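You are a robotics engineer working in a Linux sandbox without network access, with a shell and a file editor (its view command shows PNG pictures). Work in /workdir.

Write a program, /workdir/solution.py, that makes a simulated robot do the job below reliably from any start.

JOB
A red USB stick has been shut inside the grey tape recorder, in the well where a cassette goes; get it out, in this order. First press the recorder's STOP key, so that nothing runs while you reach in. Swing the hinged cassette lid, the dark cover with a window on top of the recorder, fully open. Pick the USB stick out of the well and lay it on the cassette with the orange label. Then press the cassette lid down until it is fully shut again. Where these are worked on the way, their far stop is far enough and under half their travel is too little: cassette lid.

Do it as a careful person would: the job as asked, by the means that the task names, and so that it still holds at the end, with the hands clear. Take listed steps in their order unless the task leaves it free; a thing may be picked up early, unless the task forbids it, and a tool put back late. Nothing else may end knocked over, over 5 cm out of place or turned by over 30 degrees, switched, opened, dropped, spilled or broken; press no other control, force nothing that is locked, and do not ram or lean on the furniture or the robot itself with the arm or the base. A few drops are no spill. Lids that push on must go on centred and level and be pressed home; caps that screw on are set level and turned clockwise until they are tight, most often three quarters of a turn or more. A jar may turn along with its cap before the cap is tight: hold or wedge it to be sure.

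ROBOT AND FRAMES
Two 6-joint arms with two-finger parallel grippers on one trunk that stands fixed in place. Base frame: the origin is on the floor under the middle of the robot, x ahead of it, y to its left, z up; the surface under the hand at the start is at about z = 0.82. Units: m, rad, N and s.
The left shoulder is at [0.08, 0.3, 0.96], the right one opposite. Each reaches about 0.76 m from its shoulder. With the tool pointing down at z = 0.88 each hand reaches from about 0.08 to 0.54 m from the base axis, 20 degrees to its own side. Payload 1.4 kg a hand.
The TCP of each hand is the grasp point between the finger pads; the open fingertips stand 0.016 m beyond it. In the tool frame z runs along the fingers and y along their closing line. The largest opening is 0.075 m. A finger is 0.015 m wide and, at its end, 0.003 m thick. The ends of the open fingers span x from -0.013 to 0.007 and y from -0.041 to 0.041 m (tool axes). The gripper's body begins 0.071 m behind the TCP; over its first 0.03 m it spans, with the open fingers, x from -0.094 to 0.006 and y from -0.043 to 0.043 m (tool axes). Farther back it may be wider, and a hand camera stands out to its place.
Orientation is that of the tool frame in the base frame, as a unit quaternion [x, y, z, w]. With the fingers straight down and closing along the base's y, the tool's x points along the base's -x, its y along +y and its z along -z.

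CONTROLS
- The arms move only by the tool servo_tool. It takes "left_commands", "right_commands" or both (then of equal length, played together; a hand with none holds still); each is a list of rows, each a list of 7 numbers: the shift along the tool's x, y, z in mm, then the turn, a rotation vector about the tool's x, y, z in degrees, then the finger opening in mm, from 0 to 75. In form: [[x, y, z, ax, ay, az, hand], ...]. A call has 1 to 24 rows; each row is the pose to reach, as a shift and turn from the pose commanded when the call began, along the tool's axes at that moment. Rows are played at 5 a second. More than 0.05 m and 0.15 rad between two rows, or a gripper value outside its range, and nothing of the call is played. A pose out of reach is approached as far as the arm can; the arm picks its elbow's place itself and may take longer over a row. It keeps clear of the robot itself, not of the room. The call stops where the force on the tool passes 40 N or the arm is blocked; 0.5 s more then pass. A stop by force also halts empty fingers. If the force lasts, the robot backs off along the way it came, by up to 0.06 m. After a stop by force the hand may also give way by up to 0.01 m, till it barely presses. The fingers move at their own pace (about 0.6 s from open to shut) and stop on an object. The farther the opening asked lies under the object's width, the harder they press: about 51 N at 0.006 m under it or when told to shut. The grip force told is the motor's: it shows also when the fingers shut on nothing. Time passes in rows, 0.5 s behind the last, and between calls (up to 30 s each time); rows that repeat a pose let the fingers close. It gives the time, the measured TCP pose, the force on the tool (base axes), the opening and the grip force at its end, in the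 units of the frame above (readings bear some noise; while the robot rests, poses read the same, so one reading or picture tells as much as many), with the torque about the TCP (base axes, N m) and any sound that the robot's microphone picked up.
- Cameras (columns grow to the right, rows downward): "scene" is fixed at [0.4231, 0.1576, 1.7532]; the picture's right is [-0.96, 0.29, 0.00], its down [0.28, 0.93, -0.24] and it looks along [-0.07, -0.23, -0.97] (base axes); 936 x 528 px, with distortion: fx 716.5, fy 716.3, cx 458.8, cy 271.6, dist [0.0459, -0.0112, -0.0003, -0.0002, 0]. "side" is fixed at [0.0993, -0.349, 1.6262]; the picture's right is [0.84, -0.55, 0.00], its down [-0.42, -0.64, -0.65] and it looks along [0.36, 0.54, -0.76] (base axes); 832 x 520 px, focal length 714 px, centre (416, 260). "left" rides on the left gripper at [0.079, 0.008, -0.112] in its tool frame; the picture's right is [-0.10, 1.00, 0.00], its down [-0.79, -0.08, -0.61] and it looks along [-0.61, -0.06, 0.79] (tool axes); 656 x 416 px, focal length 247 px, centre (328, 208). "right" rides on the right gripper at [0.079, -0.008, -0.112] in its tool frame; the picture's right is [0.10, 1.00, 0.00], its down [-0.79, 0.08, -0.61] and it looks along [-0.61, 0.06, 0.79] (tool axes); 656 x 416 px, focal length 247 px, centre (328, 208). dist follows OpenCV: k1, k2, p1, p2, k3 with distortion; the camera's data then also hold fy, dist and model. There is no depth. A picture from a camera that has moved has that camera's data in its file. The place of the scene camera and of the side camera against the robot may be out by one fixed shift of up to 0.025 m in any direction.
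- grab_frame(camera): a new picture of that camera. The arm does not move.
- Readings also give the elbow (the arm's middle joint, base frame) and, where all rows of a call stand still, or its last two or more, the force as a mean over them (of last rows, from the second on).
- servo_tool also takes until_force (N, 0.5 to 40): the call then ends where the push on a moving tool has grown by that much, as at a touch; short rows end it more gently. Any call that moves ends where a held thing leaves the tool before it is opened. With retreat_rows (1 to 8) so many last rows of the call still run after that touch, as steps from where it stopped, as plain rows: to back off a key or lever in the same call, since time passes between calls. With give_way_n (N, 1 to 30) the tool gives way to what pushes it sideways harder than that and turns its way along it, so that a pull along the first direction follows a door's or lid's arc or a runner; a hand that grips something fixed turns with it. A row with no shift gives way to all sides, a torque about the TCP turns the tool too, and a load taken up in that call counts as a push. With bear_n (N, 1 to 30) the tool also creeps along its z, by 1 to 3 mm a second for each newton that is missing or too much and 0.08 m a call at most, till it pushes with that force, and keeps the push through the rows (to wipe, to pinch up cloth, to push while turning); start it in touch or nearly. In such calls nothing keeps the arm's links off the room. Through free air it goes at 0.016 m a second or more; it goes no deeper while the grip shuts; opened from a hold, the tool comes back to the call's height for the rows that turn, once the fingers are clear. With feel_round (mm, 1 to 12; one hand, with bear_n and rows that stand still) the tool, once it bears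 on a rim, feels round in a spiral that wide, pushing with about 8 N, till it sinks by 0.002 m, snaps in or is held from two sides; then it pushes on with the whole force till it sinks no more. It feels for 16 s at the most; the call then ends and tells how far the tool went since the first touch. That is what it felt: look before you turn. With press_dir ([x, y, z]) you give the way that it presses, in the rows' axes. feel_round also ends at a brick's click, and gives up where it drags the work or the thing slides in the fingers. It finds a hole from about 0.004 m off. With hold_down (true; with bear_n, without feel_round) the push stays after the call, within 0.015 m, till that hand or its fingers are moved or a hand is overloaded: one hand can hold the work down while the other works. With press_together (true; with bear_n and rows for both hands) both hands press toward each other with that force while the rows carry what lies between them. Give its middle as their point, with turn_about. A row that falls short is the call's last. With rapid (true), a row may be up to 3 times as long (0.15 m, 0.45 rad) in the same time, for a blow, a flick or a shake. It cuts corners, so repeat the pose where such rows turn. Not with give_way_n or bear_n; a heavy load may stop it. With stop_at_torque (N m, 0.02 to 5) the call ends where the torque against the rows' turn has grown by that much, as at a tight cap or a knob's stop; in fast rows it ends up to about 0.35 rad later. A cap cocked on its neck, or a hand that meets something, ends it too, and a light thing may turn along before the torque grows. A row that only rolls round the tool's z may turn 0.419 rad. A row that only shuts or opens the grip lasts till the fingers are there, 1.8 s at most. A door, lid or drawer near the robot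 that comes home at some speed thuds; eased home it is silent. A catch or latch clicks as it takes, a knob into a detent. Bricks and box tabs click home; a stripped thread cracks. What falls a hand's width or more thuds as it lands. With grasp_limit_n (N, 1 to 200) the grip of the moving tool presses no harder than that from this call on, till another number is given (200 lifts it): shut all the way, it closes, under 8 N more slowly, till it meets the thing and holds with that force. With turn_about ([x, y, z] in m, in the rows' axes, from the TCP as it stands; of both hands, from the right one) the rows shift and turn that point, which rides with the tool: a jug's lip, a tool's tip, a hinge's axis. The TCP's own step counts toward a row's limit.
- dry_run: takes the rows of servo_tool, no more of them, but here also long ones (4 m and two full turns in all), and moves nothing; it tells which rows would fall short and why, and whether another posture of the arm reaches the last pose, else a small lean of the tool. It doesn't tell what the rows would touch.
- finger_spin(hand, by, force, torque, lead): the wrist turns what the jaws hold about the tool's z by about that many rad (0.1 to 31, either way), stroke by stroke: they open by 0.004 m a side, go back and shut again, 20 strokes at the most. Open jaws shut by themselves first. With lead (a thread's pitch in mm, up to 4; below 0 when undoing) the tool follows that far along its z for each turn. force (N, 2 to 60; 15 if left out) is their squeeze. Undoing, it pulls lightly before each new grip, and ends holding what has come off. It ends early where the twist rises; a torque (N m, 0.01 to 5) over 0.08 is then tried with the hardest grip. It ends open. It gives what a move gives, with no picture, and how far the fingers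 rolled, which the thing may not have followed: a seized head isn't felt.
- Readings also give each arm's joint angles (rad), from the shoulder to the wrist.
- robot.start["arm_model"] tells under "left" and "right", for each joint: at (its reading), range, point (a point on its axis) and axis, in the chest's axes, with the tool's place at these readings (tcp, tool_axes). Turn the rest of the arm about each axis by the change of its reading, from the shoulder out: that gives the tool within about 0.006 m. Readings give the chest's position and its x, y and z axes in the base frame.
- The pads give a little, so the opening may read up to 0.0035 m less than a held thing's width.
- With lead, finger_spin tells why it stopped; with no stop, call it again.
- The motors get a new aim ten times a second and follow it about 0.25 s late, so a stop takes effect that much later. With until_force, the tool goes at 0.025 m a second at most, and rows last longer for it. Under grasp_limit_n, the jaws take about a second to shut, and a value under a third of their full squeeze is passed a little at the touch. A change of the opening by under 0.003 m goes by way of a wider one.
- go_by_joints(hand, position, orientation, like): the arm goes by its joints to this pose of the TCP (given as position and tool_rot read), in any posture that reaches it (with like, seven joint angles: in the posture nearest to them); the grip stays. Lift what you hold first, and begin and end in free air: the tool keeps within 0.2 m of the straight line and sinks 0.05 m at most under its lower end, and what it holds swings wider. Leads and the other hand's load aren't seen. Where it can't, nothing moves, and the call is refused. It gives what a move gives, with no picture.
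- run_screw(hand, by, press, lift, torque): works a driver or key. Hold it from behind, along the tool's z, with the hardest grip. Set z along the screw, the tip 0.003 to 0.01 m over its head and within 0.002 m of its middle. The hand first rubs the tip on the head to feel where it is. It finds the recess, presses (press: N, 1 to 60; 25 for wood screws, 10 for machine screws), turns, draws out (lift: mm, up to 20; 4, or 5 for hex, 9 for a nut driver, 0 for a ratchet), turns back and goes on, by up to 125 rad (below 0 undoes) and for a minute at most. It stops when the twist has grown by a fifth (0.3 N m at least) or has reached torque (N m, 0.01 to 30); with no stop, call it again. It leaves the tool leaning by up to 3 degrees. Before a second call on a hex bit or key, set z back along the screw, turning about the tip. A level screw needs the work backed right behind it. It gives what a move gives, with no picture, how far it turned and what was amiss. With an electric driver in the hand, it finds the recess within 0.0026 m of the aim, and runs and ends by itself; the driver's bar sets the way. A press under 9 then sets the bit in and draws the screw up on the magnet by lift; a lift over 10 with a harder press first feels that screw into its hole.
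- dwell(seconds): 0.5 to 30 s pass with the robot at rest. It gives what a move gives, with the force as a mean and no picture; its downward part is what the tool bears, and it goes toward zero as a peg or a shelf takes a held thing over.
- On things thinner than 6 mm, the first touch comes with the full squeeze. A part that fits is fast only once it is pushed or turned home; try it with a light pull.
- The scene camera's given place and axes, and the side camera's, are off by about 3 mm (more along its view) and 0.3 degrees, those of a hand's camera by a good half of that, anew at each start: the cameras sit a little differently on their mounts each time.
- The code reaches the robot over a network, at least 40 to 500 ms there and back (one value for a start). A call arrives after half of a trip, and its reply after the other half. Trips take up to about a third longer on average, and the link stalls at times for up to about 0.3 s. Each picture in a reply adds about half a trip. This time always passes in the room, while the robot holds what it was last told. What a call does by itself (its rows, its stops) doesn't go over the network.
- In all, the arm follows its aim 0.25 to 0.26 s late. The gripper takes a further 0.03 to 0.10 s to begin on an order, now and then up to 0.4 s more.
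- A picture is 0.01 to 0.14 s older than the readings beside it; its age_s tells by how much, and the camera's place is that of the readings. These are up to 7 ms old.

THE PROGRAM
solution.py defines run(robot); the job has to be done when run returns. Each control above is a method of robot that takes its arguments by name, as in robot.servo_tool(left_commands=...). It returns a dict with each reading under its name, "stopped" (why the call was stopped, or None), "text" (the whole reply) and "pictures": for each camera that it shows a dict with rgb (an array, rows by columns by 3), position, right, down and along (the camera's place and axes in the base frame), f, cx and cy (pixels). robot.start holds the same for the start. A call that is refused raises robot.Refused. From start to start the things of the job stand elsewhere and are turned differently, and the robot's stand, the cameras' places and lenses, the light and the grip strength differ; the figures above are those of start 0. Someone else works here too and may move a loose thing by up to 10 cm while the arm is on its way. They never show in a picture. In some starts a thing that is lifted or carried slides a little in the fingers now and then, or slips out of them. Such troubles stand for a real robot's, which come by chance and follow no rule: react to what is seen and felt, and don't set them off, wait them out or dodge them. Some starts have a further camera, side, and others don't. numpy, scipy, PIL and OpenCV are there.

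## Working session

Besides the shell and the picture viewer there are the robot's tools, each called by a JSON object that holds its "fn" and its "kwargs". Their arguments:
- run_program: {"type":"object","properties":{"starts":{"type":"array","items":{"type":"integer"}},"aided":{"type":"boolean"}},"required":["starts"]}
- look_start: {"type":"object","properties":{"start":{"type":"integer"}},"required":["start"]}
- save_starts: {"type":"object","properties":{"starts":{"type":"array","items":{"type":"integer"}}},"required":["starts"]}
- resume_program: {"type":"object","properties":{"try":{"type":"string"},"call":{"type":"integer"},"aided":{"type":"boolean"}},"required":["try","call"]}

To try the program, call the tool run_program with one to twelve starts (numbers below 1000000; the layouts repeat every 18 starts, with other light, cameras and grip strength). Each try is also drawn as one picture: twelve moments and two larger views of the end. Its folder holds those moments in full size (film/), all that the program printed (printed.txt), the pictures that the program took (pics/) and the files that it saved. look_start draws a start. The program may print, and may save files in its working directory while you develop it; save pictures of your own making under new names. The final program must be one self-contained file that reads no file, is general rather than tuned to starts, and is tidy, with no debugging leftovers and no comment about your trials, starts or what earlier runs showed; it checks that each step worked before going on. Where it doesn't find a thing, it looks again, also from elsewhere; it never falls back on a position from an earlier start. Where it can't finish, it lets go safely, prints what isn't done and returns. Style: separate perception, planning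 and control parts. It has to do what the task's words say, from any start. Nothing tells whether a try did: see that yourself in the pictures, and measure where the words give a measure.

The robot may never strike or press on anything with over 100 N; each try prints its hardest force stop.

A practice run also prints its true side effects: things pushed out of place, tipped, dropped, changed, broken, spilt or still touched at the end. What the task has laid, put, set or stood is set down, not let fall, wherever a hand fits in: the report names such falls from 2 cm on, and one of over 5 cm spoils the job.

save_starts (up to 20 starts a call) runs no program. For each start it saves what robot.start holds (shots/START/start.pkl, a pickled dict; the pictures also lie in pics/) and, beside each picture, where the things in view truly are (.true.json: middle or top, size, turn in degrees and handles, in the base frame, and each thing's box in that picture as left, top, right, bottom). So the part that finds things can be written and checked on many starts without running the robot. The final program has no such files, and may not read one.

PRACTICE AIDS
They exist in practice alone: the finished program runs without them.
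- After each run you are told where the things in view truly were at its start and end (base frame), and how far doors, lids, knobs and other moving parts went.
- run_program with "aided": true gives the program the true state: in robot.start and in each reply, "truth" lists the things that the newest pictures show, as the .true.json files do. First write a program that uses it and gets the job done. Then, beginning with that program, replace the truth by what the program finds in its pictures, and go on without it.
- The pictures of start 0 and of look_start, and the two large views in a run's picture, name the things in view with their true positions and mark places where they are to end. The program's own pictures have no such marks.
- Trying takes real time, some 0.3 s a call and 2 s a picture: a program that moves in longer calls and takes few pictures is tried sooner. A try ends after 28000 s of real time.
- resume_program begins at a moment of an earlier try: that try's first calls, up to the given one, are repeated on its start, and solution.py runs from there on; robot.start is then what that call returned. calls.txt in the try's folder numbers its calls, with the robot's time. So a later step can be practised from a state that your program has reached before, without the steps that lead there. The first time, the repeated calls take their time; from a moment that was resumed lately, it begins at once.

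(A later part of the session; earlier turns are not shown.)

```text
truly, at the start (base frame, m): tape stop key middle [0.393, 0.113, 0.868], slid to -0.0 (shut 0.0, open 0.002); cassette lid middle [0.491, 0.13, 0.873], turned to -0.0 degrees (shut 0.0, open 105.0); usb stick middle [0.491, 0.135, 0.862], turned -89.0 degrees; orange cassette middle [0.309, -0.085, 0.825], turned 90.0 degrees; tape play key middle [0.393, 0.181, 0.868], slid to -0.0 (shut 0.0, open 0.002); crumpled lyric sheet middle [0.54, 0.305, 0.841], turned -90.0 degrees; tape rewind key middle [0.393, 0.147, 0.868], slid to -0.0 (shut 0.0, open 0.002); green-tipped rechargeable cell middle [0.554, -0.292, 0.827], turned -82.0 degrees; green-tipped rechargeable cell middle [0.563, -0.332, 0.827], turned -102.0 degrees; headphone plug middle [0.55, -0.418, 0.826], turned -90.0 degrees; tape recorder middle [0.5, 0.13, 0.849], turned -90.0 degrees; tape record key middle [0.393, 0.079, 0.868], slid to -0.0 (shut 0.0, open 0.002); tape volume knob middle [0.432, 0.078, 0.871], turned to 135.0 degrees (shut 0.0, open 270.0); guitar pick middle [0.628, -0.366, 0.821], turned -60.0 degrees; tempo knob middle [0.664, -0.266, 0.853], turned to 68.0 degrees (shut 0.0, open 270.0); metronome start key middle [0.66, -0.229, 0.847], slid to -0.0 (shut 0.0, open 0.002)
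truly, at the end (base frame, m): tape stop key middle [0.393, 0.113, 0.868], slid to -0.0 (shut 0.0, open 0.002); cassette lid middle [0.491, 0.13, 0.873], turned to -0.0 degrees (shut 0.0, open 105.0); usb stick middle [0.31, -0.085, 0.835], turned -87.0 degrees; orange cassette middle [0.309, -0.085, 0.825], turned 90.0 degrees; tape play key middle [0.393, 0.181, 0.868], slid to -0.0 (shut 0.0, open 0.002); tape rewind key middle [0.393, 0.147, 0.868], slid to -0.0 (shut 0.0, open 0.002); crumpled lyric sheet middle [0.54, 0.305, 0.841], turned -90.0 degrees; tape record key middle [0.393, 0.079, 0.868], slid to -0.0 (shut 0.0, open 0.002); tape volume knob middle [0.432, 0.078, 0.871], turned to 135.0 degrees (shut 0.0, open 270.0); headphone plug middle [0.55, -0.418, 0.826], turned -90.0 degrees; tape recorder middle [0.5, 0.13, 0.849], turned -90.0 degrees; green-tipped rechargeable cell middle [0.563, -0.332, 0.827], turned -102.0 degrees; green-tipped rechargeable cell middle [0.554, -0.292, 0.827], turned -82.0 degrees; headphone cord middle [0.596, -0.523, 0.823]; guitar pick middle [0.628, -0.366, 0.821], turned -60.0 degrees; tempo knob middle [0.664, -0.266, 0.853], turned to 68.0 degrees (shut 0.0, open 270.0)
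truly, parts that move: tape stop key slides from 0 (shut) to 2 (open) mm: -0 at the start, -0 to 2 on the way, -0 at the end; cassette lid turns from 0 (shut) to 105 (open) degrees: -0 at the start, -0 to 105 on the way, -0 at the end; tape play key slides from 0 (shut) to 2 (open) mm: -0 at the start, -0 to -0 on the way, -0 at the end; tape rewind key slides from 0 (shut) to 2 (open) mm: -0 at the start, -0 to -0 on the way, -0 at the end; tape record key slides from 0 (shut) to 2 (open) mm: -0 at the start, -0 to -0 on the way, -0 at the end; tape volume knob turns from 0 (shut) to 270 (open) degrees: 135 at the start, 135 to 135 on the way, 135 at the end; tempo knob turns from 0 (shut) to 270 (open) degrees: 68 at the start, 68 to 68 on the way, 68 at the end; metronome start key slides from 0 (shut) to 2 (open) mm: -0 at the start, -0 to -0 on the way, -0 at the end
Done: find the things
Done: press STOP
Done: open the lid
Done: lay the stick on the cassette
Done: shut the lid
Done: see that the stick is still in place

start 240680: the program ran to its end; ended at 124 s after 106 calls; force stops 0; side effects: none; picture: runs/016_start240680/film.png
truly, at the start (base frame, m): tape stop key middle [0.393, 0.113, 0.868], slid to -0.0 (shut 0.0, open 0.002); cassette lid middle [0.491, 0.13, 0.873], turned to -0.0 degrees (shut 0.0, open 105.0); usb stick middle [0.491, 0.135, 0.862], turned -89.0 degrees; orange cassette middle [0.468, -0.1, 0.825], turned -52.0 degrees; tape play key middle [0.393, 0.181, 0.868], slid to -0.0 (shut 0.0, open 0.002); crumpled lyric sheet middle [0.54, 0.305, 0.841], turned -90.0 degrees; tape rewind key middle [0.393, 0.147, 0.868], slid to -0.0 (shut 0.0, open 0.002); green-tipped rechargeable cell middle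 [0.554, -0.292, 0.827], turned -82.0 degrees; green-tipped rechargeable cell middle [0.563, -0.332, 0.827], turned -102.0 degrees; headphone plug middle [0.55, -0.418, 0.826], turned -90.0 degrees; tape recorder middle [0.5, 0.13, 0.849], turned -90.0 degrees; tape record key middle [0.393, 0.079, 0.868], slid to -0.0 (shut 0.0, open 0.002); tape volume knob middle [0.432, 0.078, 0.871], turned to 135.0 degrees (shut 0.0, open 270.0); guitar pick middle [0.628, -0.366, 0.821], turned -60.0 degrees; tempo knob middle [0.664, -0.266, 0.853], turned to 68.0 degrees (shut 0.0, open 270.0); metronome start key middle [0.66, -0.229, 0.847], slid to -0.0 (shut 0.0, open 0.002)
truly, at the end (base frame, m): tape stop key middle [0.393, 0.113, 0.868], slid to -0.0 (shut 0.0, open 0.002); cassette lid middle [0.491, 0.13, 0.873], turned to -0.0 degrees (shut 0.0, open 105.0); usb stick middle [0.466, -0.1, 0.835], turned -44.0 degrees; orange cassette middle [0.468, -0.1, 0.825], turned -52.0 degrees; tape play key middle [0.393, 0.181, 0.868], slid to -0.0 (shut 0.0, open 0.002); tape rewind key middle [0.393, 0.147, 0.868], slid to -0.0 (shut 0.0, open 0.002); crumpled lyric sheet middle [0.54, 0.305, 0.841], turned -90.0 degrees; tape record key middle [0.393, 0.079, 0.868], slid to -0.0 (shut 0.0, open 0.002); headphone plug middle [0.55, -0.418, 0.826], turned -90.0 degrees; tape volume knob middle [0.432, 0.078, 0.871], turned to 135.0 degrees (shut 0.0, open 270.0); tape recorder middle [0.5, 0.13, 0.849], turned -90.0 degrees; green-tipped rechargeable cell middle [0.563, -0.332, 0.827], turned -102.0 degrees; green-tipped rechargeable cell middle [0.554, -0.292, 0.827], turned -82.0 degrees; headphone cord middle [0.596, -0.523, 0.823]; guitar pick middle [0.628, -0.366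, 0.821], turned -60.0 degrees; tempo knob middle [0.664, -0.266, 0.853], turned to 68.0 degrees (shut 0.0, open 270.0)
truly, parts that move: tape stop key slides from 0 (shut) to 2 (open) mm: -0 at the start, -0 to 2 on the way, -0 at the end; cassette lid turns from 0 (shut) to 105 (open) degrees: -0 at the start, -0 to 105 on the way, -0 at the end; tape play key slides from 0 (shut) to 2 (open) mm: -0 at the start, -0 to -0 on the way, -0 at the end; tape rewind key slides from 0 (shut) to 2 (open) mm: -0 at the start, -0 to -0 on the way, -0 at the end; tape record key slides from 0 (shut) to 2 (open) mm: -0 at the start, -0 to -0 on the way, -0 at the end; tape volume knob turns from 0 (shut) to 270 (open) degrees: 135 at the start, 135 to 135 on the way, 135 at the end; tempo knob turns from 0 (shut) to 270 (open) degrees: 68 at the start, 68 to 68 on the way, 68 at the end; metronome start key slides from 0 (shut) to 2 (open) mm: -0 at the start, -0 to -0 on the way, -0 at the end
Done: find the things
Done: press STOP
Done: open the lid
Done: lay the stick on the cassette
Done: shut the lid
Done: see that the stick is still in place

start 377003: the program ran to its end; ended at 153 s after 114 calls; force stops 0; side effects: none; picture: runs/016_start377003/film.png
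truly, at the start (base frame, m): tape stop key middle [0.443, 0.163, 0.868], slid to -0.0 (shut 0.0, open 0.002); cassette lid middle [0.541, 0.18, 0.873], turned to -0.0 degrees (shut 0.0, open 105.0); usb stick middle [0.541, 0.185, 0.862], turned -89.0 degrees; orange cassette middle [0.38, 0.001, 0.825], turned 130.0 degrees; tape play key middle [0.443, 0.231, 0.868], slid to -0.0 (shut 0.0, open 0.002); tape rewind key middle [0.443, 0.197, 0.868], slid to -0.0 (shut 0.0, open 0.002); tape record key middle [0.443, 0.129, 0.868], slid to -0.0 (shut 0.0, open 0.002); tape volume knob middle [0.482, 0.128, 0.871], turned to 135.0 degrees (shut 0.0, open 270.0); tape recorder middle [0.55, 0.18, 0.849], turned -90.0 degrees; crumpled lyric sheet middle [0.59, 0.355, 0.841], turned -90.0 degrees; headphone plug middle [0.6, -0.368, 0.826], turned -90.0 degrees; green-tipped rechargeable cell middle [0.604, -0.242, 0.827], turned -82.0 degrees; green-tipped rechargeable cell middle [0.613, -0.282, 0.827], turned -102.0 degrees; guitar pick middle [0.678, -0.316, 0.821], turned -60.0 degrees; headphone cord middle [0.646, -0.473, 0.823]; red lead plug middle [0.608, 0.06, 0.826], turned -90.0 degrees
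truly, at the end (base frame, m): tape stop key middle [0.443, 0.163, 0.868], slid to -0.0 (shut 0.0, open 0.002); cassette lid middle [0.542, 0.18, 0.873], turned to -0.0 degrees (shut 0.0, open 105.0); usb stick middle [0.381, -0.001, 0.835], turned -43.0 degrees; orange cassette middle [0.38, 0.001, 0.825], turned 129.0 degrees; tape play key middle [0.443, 0.231, 0.868], slid to -0.0 (shut 0.0, open 0.002); tape rewind key middle [0.443, 0.197, 0.868], slid to -0.0 (shut 0.0, open 0.002); tape record key middle [0.443, 0.129, 0.868], slid to -0.0 (shut 0.0, open 0.002); tape volume knob middle [0.482, 0.128, 0.871], turned to 135.0 degrees (shut 0.0, open 270.0); tape recorder middle [0.55, 0.18, 0.849], turned -90.0 degrees; crumpled lyric sheet middle [0.59, 0.355, 0.841], turned -90.0 degrees; headphone plug middle [0.6, -0.368, 0.826], turned -90.0 degrees; green-tipped rechargeable cell middle [0.613, -0.282, 0.827], turned -102.0 degrees; green-tipped rechargeable cell middle [0.604, -0.242, 0.827], turned -82.0 degrees; headphone cord middle [0.646, -0.473, 0.823]; guitar pick middle [0.678, -0.316, 0.821], turned -60.0 degrees; red lead plug middle [0.608, 0.06, 0.826], turned -90.0 degrees
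truly, parts that move: tape stop key slides from 0 (shut) to 2 (open) mm: -0 at the start, -0 to 2 on the way, -0 at the end; cassette lid turns from 0 (shut) to 105 (open) degrees: -0 at the start, -0 to 105 on the way, -0 at the end; tape play key slides from 0 (shut) to 2 (open) mm: -0 at the start, -0 to -0 on the way, -0 at the end; tape rewind key slides from 0 (shut) to 2 (open) mm: -0 at the start, -0 to -0 on the way, -0 at the end; tape record key slides from 0 (shut) to 2 (open) mm: -0 at the start, -0 to -0 on the way, -0 at the end; tape volume knob turns from 0 (shut) to 270 (open) degrees: 135 at the start, 135 to 135 on the way, 135 at the end; tempo knob turns from 0 (shut) to 270 (open) degrees: 68 at the start, 68 to 68 on the way, 68 at the end
Done: find the things
Done: press STOP
Done: open the lid
Done: lay the stick on the cassette
Done: shut the lid
Done: see that the stick is still in place

start 451984: the program ran to its end; ended at 129 s after 113 calls; force stops 0; side effects: none; picture: runs/016_start451984/film.png
truly, at the start (base frame, m): tape stop key middle [0.443, 0.063, 0.868], slid to -0.0 (shut 0.0, open 0.002); cassette lid middle [0.541, 0.08, 0.873], turned to -0.0 degrees (shut 0.0, open 105.0); usb stick middle [0.541, 0.085, 0.862], turned -89.0 degrees; orange cassette middle [0.504, -0.092, 0.825], turned 161.0 degrees; tape play key middle [0.443, 0.131, 0.868], slid to -0.0 (shut 0.0, open 0.002); crumpled lyric sheet middle [0.59, 0.255, 0.841], turned -90.0 degrees; tape rewind key middle [0.443, 0.097, 0.868], slid to -0.0 (shut 0.0, open 0.002); green-tipped rechargeable cell middle [0.604, -0.342, 0.827], turned -82.0 degrees; green-tipped rechargeable cell middle [0.613, -0.382, 0.827],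 turned -102.0 degrees; headphone plug middle [0.6, -0.468, 0.826], turned -90.0 degrees; tape recorder middle [0.55, 0.08, 0.849], turned -90.0 degrees; tape record key middle [0.443, 0.029, 0.868], slid to -0.0 (shut 0.0, open 0.002); tape volume knob middle [0.482, 0.028, 0.871], turned to 135.0 degrees (shut 0.0, open 270.0); yellow lead plug middle [0.618, -0.12, 0.826], turned -90.0 degrees; guitar pick middle [0.678, -0.416, 0.821], turned -60.0 degrees; metronome start key middle [0.71, -0.279, 0.847], slid to -0.0 (shut 0.0, open 0.002)
truly, at the end (base frame, m): tape stop key middle [0.443, 0.063, 0.868], slid to -0.0 (shut 0.0, open 0.002); cassette lid middle [0.541, 0.08, 0.873], turned to -0.0 degrees (shut 0.0, open 105.0); usb stick middle [0.5, -0.089, 0.835], turned -27.0 degrees; orange cassette middle [0.505, -0.093, 0.825], turned 161.0 degrees; tape play key middle [0.443, 0.131, 0.868], slid to -0.0 (shut 0.0, open 0.002); tape rewind key middle [0.443, 0.097, 0.868], slid to -0.0 (shut 0.0, open 0.002); crumpled lyric sheet middle [0.59, 0.255, 0.841], turned -90.0 degrees; headphone plug middle [0.6, -0.468, 0.826], turned -90.0 degrees; tape record key middle [0.443, 0.029, 0.868], slid to -0.0 (shut 0.0, open 0.002); green-tipped rechargeable cell middle [0.604, -0.342, 0.827], turned -82.0 degrees; green-tipped rechargeable cell middle [0.613, -0.382, 0.827], turned -102.0 degrees; tape volume knob middle [0.482, 0.028, 0.871], turned to 135.0 degrees (shut 0.0, open 270.0); tape recorder middle [0.55, 0.08, 0.849], turned -90.0 degrees; guitar pick middle [0.678, -0.416, 0.821], turned -60.0 degrees; headphone cord middle [0.646, -0.573, 0.823]; tempo knob middle [0.714, -0.316, 0.853], turned to 68.0 degrees (shut 0.0, open 270.0)
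truly, parts that move: tape stop key slides from 0 (shut) to 2 (open) mm: -0 at the start, -0 to 2 on the way, -0 at the end; cassette lid turns from 0 (shut) to 105 (open) degrees: -0 at the start, -0 to 105 on the way, -0 at the end; tape play key slides from 0 (shut) to 2 (open) mm: -0 at the start, -0 to -0 on the way, -0 at the end; tape rewind key slides from 0 (shut) to 2 (open) mm: -0 at the start, -0 to -0 on the way, -0 at the end; tape record key slides from 0 (shut) to 2 (open) mm: -0 at the start, -0 to -0 on the way, -0 at the end; tape volume knob turns from 0 (shut) to 270 (open) degrees: 135 at the start, 135 to 135 on the way, 135 at the end; metronome start key slides from 0 (shut) to 2 (open) mm: -0 at the start, -0 to -0 on the way, -0 at the end; tempo knob turns from 0 (shut) to 270 (open) degrees: 68 at the start, 68 to 68 on the way, 68 at the end
Done: find the things
Done: press STOP
Done: open the lid
Done: lay the stick on the cassette
Done: shut the lid
Done: see that the stick is still in place

start 560119: the program ran to its end; ended at 136 s after 106 calls; force stops 0; side effects: none; picture: runs/016_start560119/film.png
truly, at the start (base frame, m): tape stop key middle [0.393, 0.113, 0.868], slid to -0.0 (shut 0.0, open 0.002); cassette lid middle [0.491, 0.13, 0.873], turned to -0.0 degrees (shut 0.0, open 105.0); usb stick middle [0.491, 0.135, 0.862], turned -89.0 degrees; orange cassette middle [0.309, -0.085, 0.825], turned 90.0 degrees; tape play key middle [0.393, 0.181, 0.868], slid to -0.0 (shut 0.0, open 0.002); crumpled lyric sheet middle [0.54, 0.305, 0.841], turned -90.0 degrees; tape rewind key middle [0.393, 0.147, 0.868], slid to -0.0 (shut 0.0, open 0.002); green-tipped rechargeable cell middle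 [0.554, -0.292, 0.827], turned -82.0 degrees; green-tipped rechargeable cell middle [0.563, -0.332, 0.827], turned -102.0 degrees; headphone plug middle [0.55, -0.418, 0.826], turned -90.0 degrees; tape recorder middle [0.5, 0.13, 0.849], turned -90.0 degrees; tape record key middle [0.393, 0.079, 0.868], slid to -0.0 (shut 0.0, open 0.002); tape volume knob middle [0.432, 0.078, 0.871], turned to 135.0 degrees (shut 0.0, open 270.0); guitar pick middle [0.628, -0.366, 0.821], turned -60.0 degrees; tempo knob middle [0.664, -0.266, 0.853], turned to 68.0 degrees (shut 0.0, open 270.0); metronome start key middle [0.66, -0.229, 0.847], slid to -0.0 (shut 0.0, open 0.002)
truly, at the end (base frame, m): tape stop key middle [0.393, 0.113, 0.868], slid to -0.0 (shut 0.0, open 0.002); cassette lid middle [0.492, 0.13, 0.873], turned to -0.0 degrees (shut 0.0, open 105.0); usb stick middle [0.313, -0.088, 0.835], turned -86.0 degrees; orange cassette middle [0.309, -0.085, 0.825], turned 90.0 degrees; tape play key middle [0.393, 0.181, 0.868], slid to -0.0 (shut 0.0, open 0.002); tape rewind key middle [0.393, 0.147, 0.868], slid to -0.0 (shut 0.0, open 0.002); crumpled lyric sheet middle [0.54, 0.305, 0.841], turned -90.0 degrees; tape record key middle [0.393, 0.079, 0.868], slid to -0.0 (shut 0.0, open 0.002); headphone plug middle [0.55, -0.418, 0.826], turned -90.0 degrees; tape volume knob middle [0.432, 0.078, 0.871], turned to 135.0 degrees (shut 0.0, open 270.0); tape recorder middle [0.5, 0.13, 0.849], turned -90.0 degrees; green-tipped rechargeable cell middle [0.563, -0.332, 0.827], turned -102.0 degrees; green-tipped rechargeable cell middle [0.554, -0.292, 0.827], turned -82.0 degrees; headphone cord middle [0.596, -0.523, 0.823]; guitar pick middle [0.628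, -0.366, 0.821], turned -60.0 degrees; tempo knob middle [0.664, -0.266, 0.853], turned to 68.0 degrees (shut 0.0, open 270.0)
truly, parts that move: tape stop key slides from 0 (shut) to 2 (open) mm: -0 at the start, -0 to 2 on the way, -0 at the end; cassette lid turns from 0 (shut) to 105 (open) degrees: -0 at the start, -0 to 105 on the way, -0 at the end; tape play key slides from 0 (shut) to 2 (open) mm: -0 at the start, -0 to -0 on the way, -0 at the end; tape rewind key slides from 0 (shut) to 2 (open) mm: -0 at the start, -0 to -0 on the way, -0 at the end; tape record key slides from 0 (shut) to 2 (open) mm: -0 at the start, -0 to -0 on the way, -0 at the end; tape volume knob turns from 0 (shut) to 270 (open) degrees: 135 at the start, 135 to 135 on the way, 135 at the end; tempo knob turns from 0 (shut) to 270 (open) degrees: 68 at the start, 68 to 68 on the way, 68 at the end; metronome start key slides from 0 (shut) to 2 (open) mm: -0 at the start, -0 to -0 on the way, -0 at the end
Done: find the things
Done: press STOP
Done: open the lid
Done: lay the stick on the cassette
Done: shut the lid
Done: see that the stick is still in place

start 618033: the program ran to its end; ended at 152 s after 105 calls; force stops 0; side effects: none; picture: runs/016_start618033/film.png
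truly, at the start (base frame, m): tape stop key middle [0.393, 0.113, 0.868], slid to -0.0 (shut 0.0, open 0.002); cassette lid middle [0.491, 0.13, 0.873], turned to -0.0 degrees (shut 0.0, open 105.0); usb stick middle [0.491, 0.135, 0.862], turned -89.0 degrees; orange cassette middle [0.323, -0.086, 0.825], turned -62.0 degrees; tape play key middle [0.393, 0.181, 0.868], slid to -0.0 (shut 0.0, open 0.002); crumpled lyric sheet middle [0.54, 0.305, 0.841], turned -90.0 degrees; tape rewind key middle [0.393, 0.147, 0.868], slid to -0.0 (shut 0.0, open 0.002); green-tipped rechargeable cell middle [0.554, -0.292, 0.827], turned -82.0 degrees; green-tipped rechargeable cell middle [0.563, -0.332, 0.827], turned -102.0 degrees; tape recorder middle [0.5, 0.13, 0.849], turned -90.0 degrees; tape record key middle [0.393, 0.079, 0.868], slid to -0.0 (shut 0.0, open 0.002); tape volume knob middle [0.432, 0.078, 0.871], turned to 135.0 degrees (shut 0.0, open 270.0); guitar pick middle [0.628, -0.366, 0.821], turned -60.0 degrees; tempo knob middle [0.664, -0.266, 0.853], turned to 68.0 degrees (shut 0.0, open 270.0); metronome start key middle [0.66, -0.229, 0.847], slid to -0.0 (shut 0.0, open 0.002); metronome middle [0.68, -0.25, 0.833], turned -90.0 degrees
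truly, at the end (base frame, m): tape stop key middle [0.393, 0.113, 0.868], slid to -0.0 (shut 0.0, open 0.002); cassette lid middle [0.491, 0.13, 0.873], turned to -0.0 degrees (shut 0.0, open 105.0); usb stick middle [0.322, -0.086, 0.835], turned -55.0 degrees; orange cassette middle [0.323, -0.086, 0.825], turned -62.0 degrees; tape play key middle [0.393, 0.181, 0.868], slid to -0.0 (shut 0.0, open 0.002); tape rewind key middle [0.393, 0.147, 0.868], slid to -0.0 (shut 0.0, open 0.002); crumpled lyric sheet middle [0.54, 0.305, 0.841], turned -90.0 degrees; tape record key middle [0.393, 0.079, 0.868], slid to -0.0 (shut 0.0, open 0.002); headphone plug middle [0.55, -0.418, 0.826], turned -90.0 degrees; tape volume knob middle [0.432, 0.078, 0.871], turned to 135.0 degrees (shut 0.0, open 270.0); tape recorder middle [0.5, 0.13, 0.849], turned -90.0 degrees; green-tipped rechargeable cell middle [0.563, -0.332, 0.827], turned -102.0 degrees; green-tipped rechargeable cell middle [0.554, -0.292, 0.827], turned -82.0 degrees; headphone cord middle [0.596, -0.523, 0.823]; guitar pick middle [0.628, -0.366, 0.821], turned -60.0 degrees; tempo knob middle [0.664, -0.266, 0.853], turned to 68.0 degrees (shut 0.0, open 270.0)
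truly, parts that move: tape stop key slides from 0 (shut) to 2 (open) mm: -0 at the start, -0 to 2 on the way, -0 at the end; cassette lid turns from 0 (shut) to 105 (open) degrees: -0 at the start, -0 to 105 on the way, -0 at the end; tape play key slides from 0 (shut) to 2 (open) mm: -0 at the start, -0 to -0 on the way, -0 at the end; tape rewind key slides from 0 (shut) to 2 (open) mm: -0 at the start, -0 to -0 on the way, -0 at the end; tape record key slides from 0 (shut) to 2 (open) mm: -0 at the start, -0 to -0 on the way, -0 at the end; tape volume knob turns from 0 (shut) to 270 (open) degrees: 135 at the start, 135 to 135 on the way, 135 at the end; tempo knob turns from 0 (shut) to 270 (open) degrees: 68 at the start, 68 to 68 on the way, 68 at the end; metronome start key slides from 0 (shut) to 2 (open) mm: -0 at the start, -0 to -0 on the way, -0 at the end
Done: find the things
Done: press STOP
Done: open the lid
Done: lay the stick on the cassette
Done: shut the lid
Done: see that the stick is still in place

start 707106: the program ran to its end; ended at 165 s after 105 calls; force stops 0; side effects: none; picture: runs/016_start707106/film.png
truly, at the start (base frame, m): tape stop key middle [0.443, 0.113, 0.868], slid to -0.0 (shut 0.0, open 0.002); cassette lid middle [0.541, 0.13, 0.873], turned to -0.0 degrees (shut 0.0, open 105.0); usb stick middle [0.541, 0.135, 0.862], turned -89.0 degrees; orange cassette middle [0.453, -0.054, 0.825], turned -139.0 degrees; tape play key middle [0.443, 0.181, 0.868], slid to -0.0 (shut 0.0, open 0.002); tape rewind key middle [0.443, 0.147, 0.868], slid to -0.0 (shut 0.0, open 0.002); crumpled lyric sheet middle [0.59, 0.305, 0.841], turned -90.0 degrees; green-tipped rechargeable cell middle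 [0.604, -0.292, 0.827], turned -82.0 degrees; green-tipped rechargeable cell middle [0.613, -0.332, 0.827], turned -102.0 degrees; tape record key middle [0.443, 0.079, 0.868], slid to -0.0 (shut 0.0, open 0.002); tape recorder middle [0.55, 0.13, 0.849], turned -90.0 degrees; tape volume knob middle [0.482, 0.078, 0.871], turned to 135.0 degrees (shut 0.0, open 270.0); guitar pick middle [0.678, -0.366, 0.821], turned -60.0 degrees; tempo knob middle [0.714, -0.266, 0.853], turned to 68.0 degrees (shut 0.0, open 270.0); metronome start key middle [0.71, -0.229, 0.847], slid to -0.0 (shut 0.0, open 0.002); yellow lead plug middle [0.618, -0.07, 0.826], turned -90.0 degrees
truly, at the end (base frame, m): tape stop key middle [0.443, 0.113, 0.868], slid to -0.0 (shut 0.0, open 0.002); cassette lid middle [0.541, 0.13, 0.873], turned to -0.0 degrees (shut 0.0, open 105.0); usb stick middle [0.455, -0.053, 0.835], turned 17.0 degrees; orange cassette middle [0.453, -0.054, 0.825], turned -139.0 degrees; tape play key middle [0.443, 0.181, 0.868], slid to -0.0 (shut 0.0, open 0.002); tape rewind key middle [0.443, 0.147, 0.868], slid to -0.0 (shut 0.0, open 0.002); tape record key middle [0.443, 0.079, 0.868], slid to -0.0 (shut 0.0, open 0.002); tape volume knob middle [0.482, 0.078, 0.871], turned to 135.0 degrees (shut 0.0, open 270.0); crumpled lyric sheet middle [0.59, 0.305, 0.841], turned -90.0 degrees; headphone plug middle [0.6, -0.418, 0.826], turned -90.0 degrees; tape recorder middle [0.55, 0.13, 0.849], turned -90.0 degrees; green-tipped rechargeable cell middle [0.613, -0.332, 0.827], turned -102.0 degrees; green-tipped rechargeable cell middle [0.604, -0.292, 0.827], turned -82.0 degrees; headphone cord middle [0.646, -0.523, 0.823]; guitar pick middle [0.678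, -0.366, 0.821], turned -60.0 degrees; tempo knob middle [0.714, -0.266, 0.853], turned to 68.0 degrees (shut 0.0, open 270.0)
truly, parts that move: tape stop key slides from 0 (shut) to 2 (open) mm: -0 at the start, -0 to 2 on the way, -0 at the end; cassette lid turns from 0 (shut) to 105 (open) degrees: -0 at the start, -0 to 105 on the way, -0 at the end; tape play key slides from 0 (shut) to 2 (open) mm: -0 at the start, -0 to -0 on the way, -0 at the end; tape rewind key slides from 0 (shut) to 2 (open) mm: -0 at the start, -0 to -0 on the way, -0 at the end; tape record key slides from 0 (shut) to 2 (open) mm: -0 at the start, -0 to -0 on the way, -0 at the end; tape volume knob turns from 0 (shut) to 270 (open) degrees: 135 at the start, 135 to 135 on the way, 135 at the end; tempo knob turns from 0 (shut) to 270 (open) degrees: 68 at the start, 68 to 68 on the way, 68 at the end; metronome start key slides from 0 (shut) to 2 (open) mm: -0 at the start, -0 to -0 on the way, -0 at the end
Done: find the things
Done: press STOP
Done: open the lid
Done: lay the stick on the cassette
Done: shut the lid
Done: see that the stick is still in place

start 832040: the program ran to its end; ended at 144 s after 112 calls; force stops 0; side effects: none; picture: runs/016_start832040/film.png
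truly, at the start (base frame, m): tape stop key middle [0.443, 0.113, 0.868], slid to -0.0 (shut 0.0, open 0.002); cassette lid middle [0.541, 0.13, 0.873], turned to -0.0 degrees (shut 0.0, open 105.0); usb stick middle [0.541, 0.135, 0.862], turned -89.0 degrees; orange cassette middle [0.438, -0.103, 0.825], turned 116.0 degrees; tape play key middle [0.443, 0.181, 0.868], slid to -0.0 (shut 0.0, open 0.002); tape rewind key middle [0.443, 0.147, 0.868], slid to -0.0 (shut 0.0, open 0.002); crumpled lyric sheet middle [0.59, 0.305, 0.841], turned -90.0 degrees; green-tipped rechargeable cell middle [0.604, -0.292, 0.827], turned -82.0 degrees; green-tipped rechargeable cell middle [0.613, -0.332, 0.827], turned -102.0 degrees; tape record key middle [0.443, 0.079, 0.868], slid to -0.0 (shut 0.0, open 0.002); tape recorder middle [0.55, 0.13, 0.849], turned -90.0 degrees; tape volume knob middle [0.482, 0.078, 0.871], turned to 135.0 degrees (shut 0.0, open 270.0); headphone plug middle [0.6, -0.418, 0.826], turned -90.0 degrees; guitar pick middle [0.678, -0.366, 0.821], turned -60.0 degrees; tempo knob middle [0.714, -0.266, 0.853], turned to 68.0 degrees (shut 0.0, open 270.0); metronome start key middle [0.71, -0.229, 0.847], slid to -0.0 (shut 0.0, open 0.002)
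truly, at the end (base frame, m): tape stop key middle [0.443, 0.113, 0.868], slid to -0.0 (shut 0.0, open 0.002); cassette lid middle [0.541, 0.13, 0.873], turned to -0.0 degrees (shut 0.0, open 105.0); usb stick middle [0.439, -0.106, 0.835], turned -62.0 degrees; orange cassette middle [0.439, -0.104, 0.825], turned 116.0 degrees; tape play key middle [0.443, 0.181, 0.868], slid to -0.0 (shut 0.0, open 0.002); tape rewind key middle [0.443, 0.147, 0.868], slid to -0.0 (shut 0.0, open 0.002); tape record key middle [0.443, 0.079, 0.868], slid to -0.0 (shut 0.0, open 0.002); tape volume knob middle [0.482, 0.078, 0.871], turned to 135.0 degrees (shut 0.0, open 270.0); crumpled lyric sheet middle [0.59, 0.305, 0.841], turned -90.0 degrees; tape recorder middle [0.55, 0.13, 0.849], turned -90.0 degrees; headphone plug middle [0.6, -0.418, 0.826], turned -90.0 degrees; green-tipped rechargeable cell middle [0.613, -0.332, 0.827], turned -102.0 degrees; green-tipped rechargeable cell middle [0.604, -0.292, 0.827], turned -82.0 degrees; headphone cord middle [0.646, -0.523, 0.823]; guitar pick middle [0.678, -0.366, 0.821], turned -60.0 degrees; tempo knob middle [0.714, -0.266, 0.853], turned to 68.0 degrees (shut 0.0, open 270.0)
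truly, parts that move: tape stop key slides from 0 (shut) to 2 (open) mm: -0 at the start, -0 to 2 on the way, -0 at the end; cassette lid turns from 0 (shut) to 105 (open) degrees: -0 at the start, -0 to 105 on the way, -0 at the end; tape play key slides from 0 (shut) to 2 (open) mm: -0 at the start, -0 to -0 on the way, -0 at the end; tape rewind key slides from 0 (shut) to 2 (open) mm: -0 at the start, -0 to -0 on the way, -0 at the end; tape record key slides from 0 (shut) to 2 (open) mm: -0 at the start, -0 to -0 on the way, -0 at the end; tape volume knob turns from 0 (shut) to 270 (open) degrees: 135 at the start, 135 to 135 on the way, 135 at the end; tempo knob turns from 0 (shut) to 270 (open) degrees: 68 at the start, 68 to 68 on the way, 68 at the end; metronome start key slides from 0 (shut) to 2 (open) mm: -0 at the start, -0 to -0 on the way, -0 at the end
Done: find the things
Done: press STOP
Done: open the lid
Done: lay the stick on the cassette
Done: shut the lid
Done: see that the stick is still in place

start 987654: the program ran to its end; ended at 131 s after 117 calls; force stops 0; side effects: none; picture: runs/016_start987654/film.png
truly, at the start (base frame, m): tape stop key middle [0.443, 0.113, 0.868], slid to -0.0 (shut 0.0, open 0.002); cassette lid middle [0.541, 0.13, 0.873], turned to -0.0 degrees (shut 0.0, open 105.0); usb stick middle [0.541, 0.135, 0.862], turned -89.0 degrees; orange cassette middle [0.453, -0.054, 0.825], turned -139.0 degrees; tape play key middle [0.443, 0.181, 0.868], slid to -0.0 (shut 0.0, open 0.002); tape rewind key middle [0.443, 0.147, 0.868], slid to -0.0 (shut 0.0, open 0.002); crumpled lyric sheet middle [0.59, 0.305, 0.841], turned -90.0 degrees; green-tipped rechargeable cell middle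 [0.604, -0.292, 0.827], turned -82.0 degrees; green-tipped rechargeable cell middle [0.613, -0.332, 0.827], turned -102.0 degrees; tape record key middle [0.443, 0.079, 0.868], slid to -0.0 (shut 0.0, open 0.002); tape recorder middle [0.55, 0.13, 0.849], turned -90.0 degrees; tape volume knob middle [0.482, 0.078, 0.871], turned to 135.0 degrees (shut 0.0, open 270.0); headphone plug middle [0.6, -0.418, 0.826], turned -90.0 degrees; guitar pick middle [0.678, -0.366, 0.821], turned -60.0 degrees; tempo knob middle [0.714, -0.266, 0.853], turned to 68.0 degrees (shut 0.0, open 270.0); metronome start key middle [0.71, -0.229, 0.847], slid to -0.0 (shut 0.0, open 0.002)
truly, at the end (base frame, m): tape stop key middle [0.443, 0.113, 0.868], slid to -0.0 (shut 0.0, open 0.002); cassette lid middle [0.541, 0.13, 0.873], turned to -0.0 degrees (shut 0.0, open 105.0); usb stick middle [0.445, -0.056, 0.835], turned 17.0 degrees; orange cassette middle [0.452, -0.051, 0.825], turned -139.0 degrees; tape play key middle [0.443, 0.181, 0.868], slid to -0.0 (shut 0.0, open 0.002); tape rewind key middle [0.443, 0.147, 0.868], slid to -0.0 (shut 0.0, open 0.002); tape record key middle [0.443, 0.079, 0.868], slid to -0.0 (shut 0.0, open 0.002); tape volume knob middle [0.482, 0.078, 0.871], turned to 135.0 degrees (shut 0.0, open 270.0); crumpled lyric sheet middle [0.59, 0.305, 0.841], turned -90.0 degrees; headphone plug middle [0.6, -0.418, 0.826], turned -90.0 degrees; tape recorder middle [0.55, 0.13, 0.849], turned -90.0 degrees; green-tipped rechargeable cell middle [0.613, -0.332, 0.827], turned -102.0 degrees; green-tipped rechargeable cell middle [0.604, -0.292, 0.827], turned -82.0 degrees; headphone cord middle [0.646, -0.523, 0.823]; guitar pick middle [0.678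, -0.366, 0.821], turned -60.0 degrees; tempo knob middle [0.714, -0.266, 0.853], turned to 68.0 degrees (shut 0.0, open 270.0)
truly, parts that move: tape stop key slides from 0 (shut) to 2 (open) mm: -0 at the start, -0 to 2 on the way, -0 at the end; cassette lid turns from 0 (shut) to 105 (open) degrees: -0 at the start, -0 to 105 on the way, -0 at the end; tape play key slides from 0 (shut) to 2 (open) mm: -0 at the start, -0 to -0 on the way, -0 at the end; tape rewind key slides from 0 (shut) to 2 (open) mm: -0 at the start, -0 to -0 on the way, -0 at the end; tape record key slides from 0 (shut) to 2 (open) mm: -0 at the start, -0 to -0 on the way, -0 at the end; tape volume knob turns from 0 (shut) to 270 (open) degrees: 135 at the start, 135 to 135 on the way, 135 at the end; tempo knob turns from 0 (shut) to 270 (open) degrees: 68 at the start, 68 to 68 on the way, 68 at the end; metronome start key slides from 0 (shut) to 2 (open) mm: -0 at the start, -0 to -0 on the way, -0 at the end
Done: find the things
Done: press STOP
Done: open the lid
Done: lay the stick on the cassette
Done: shut the lid
Done: see that the stick is still in place
```

```bash
cd /workdir && cmp solution.py runs/016_start48211/solution.py && echo same-as-tried; grep -n -i "truth\|open(\|pickle\|imwrite\|debug\|todo\|\.save\|np\.load" solution.py; grep -n "print(" solution.py; awk 'length>100' solution.py | wc -l; ls runs/016_start48211/pics | grep png | tr '\n' ' '
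python3 - <<'EOF'
import glob,cv2,numpy as np
fs=sorted(glob.glob('/workdir/runs/016_start48211/pics/*left.png'))[7:16]
ims=[]
for f in fs:
    im=cv2.resize(cv2.imread(f),None,fx=.75,fy=.75,interpolation=cv2.INTER_AREA)
    cv2.putText(im,f.split('/')[-1],(5,18),0,.55,(0,255,255),1); ims.append(im)
while len(ims)%3: ims.append(0*ims[0])
cv2.imwrite('/workdir/dev/m_slip.png',np.vstack([np.hstack(ims[i:i+3]) for i in range(0,len(ims),3)]))
EOF
```

```text
same-as-tried
1319:            print("The stick slipped out of the fingers.")
1350:            print(f"Not done: {', '.join(left for left, _ in steps[index:])} ({reason}).")
1352:        print("Done:", name)
0
000_left.png 000_right.png 000_scene.png 000_side.png 003_scene.png 004_side.png 006_left.png 008_left.png 011_left.png 029_left.png 044_left.png 047_left.png 055_left.png 056_left.png 059_left.png 062_left.png 081_left.png 084_left.png 087_left.png 107_left.png 109_left.png 130_left.png 133_left.png 152_left.png 154_scene.png 
```

View /workdir/runs/016_start48211/film.png

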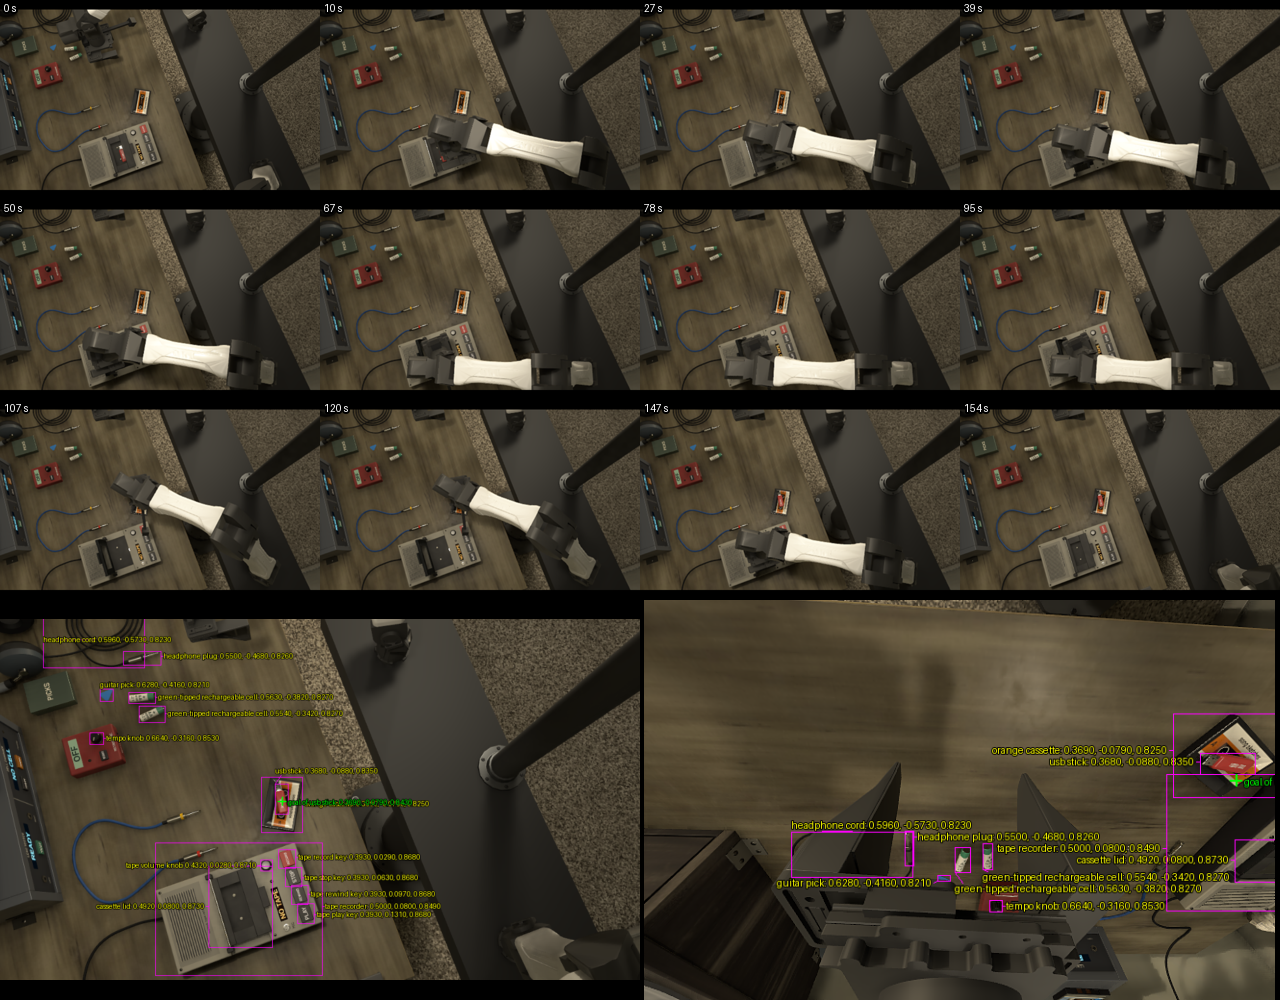

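View /workdir/dev/m_slip.png

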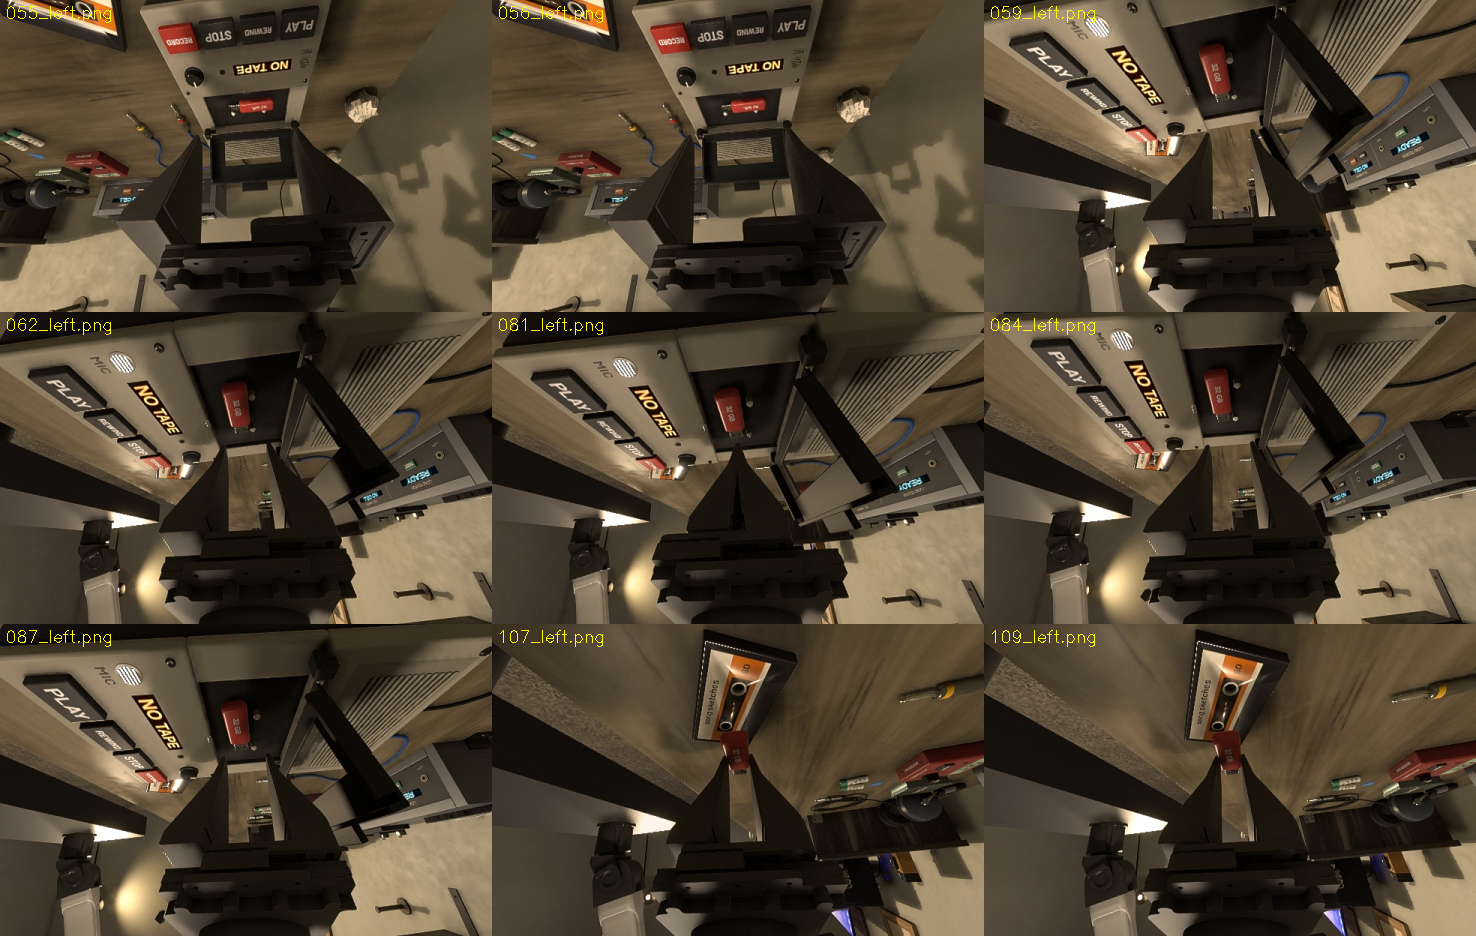

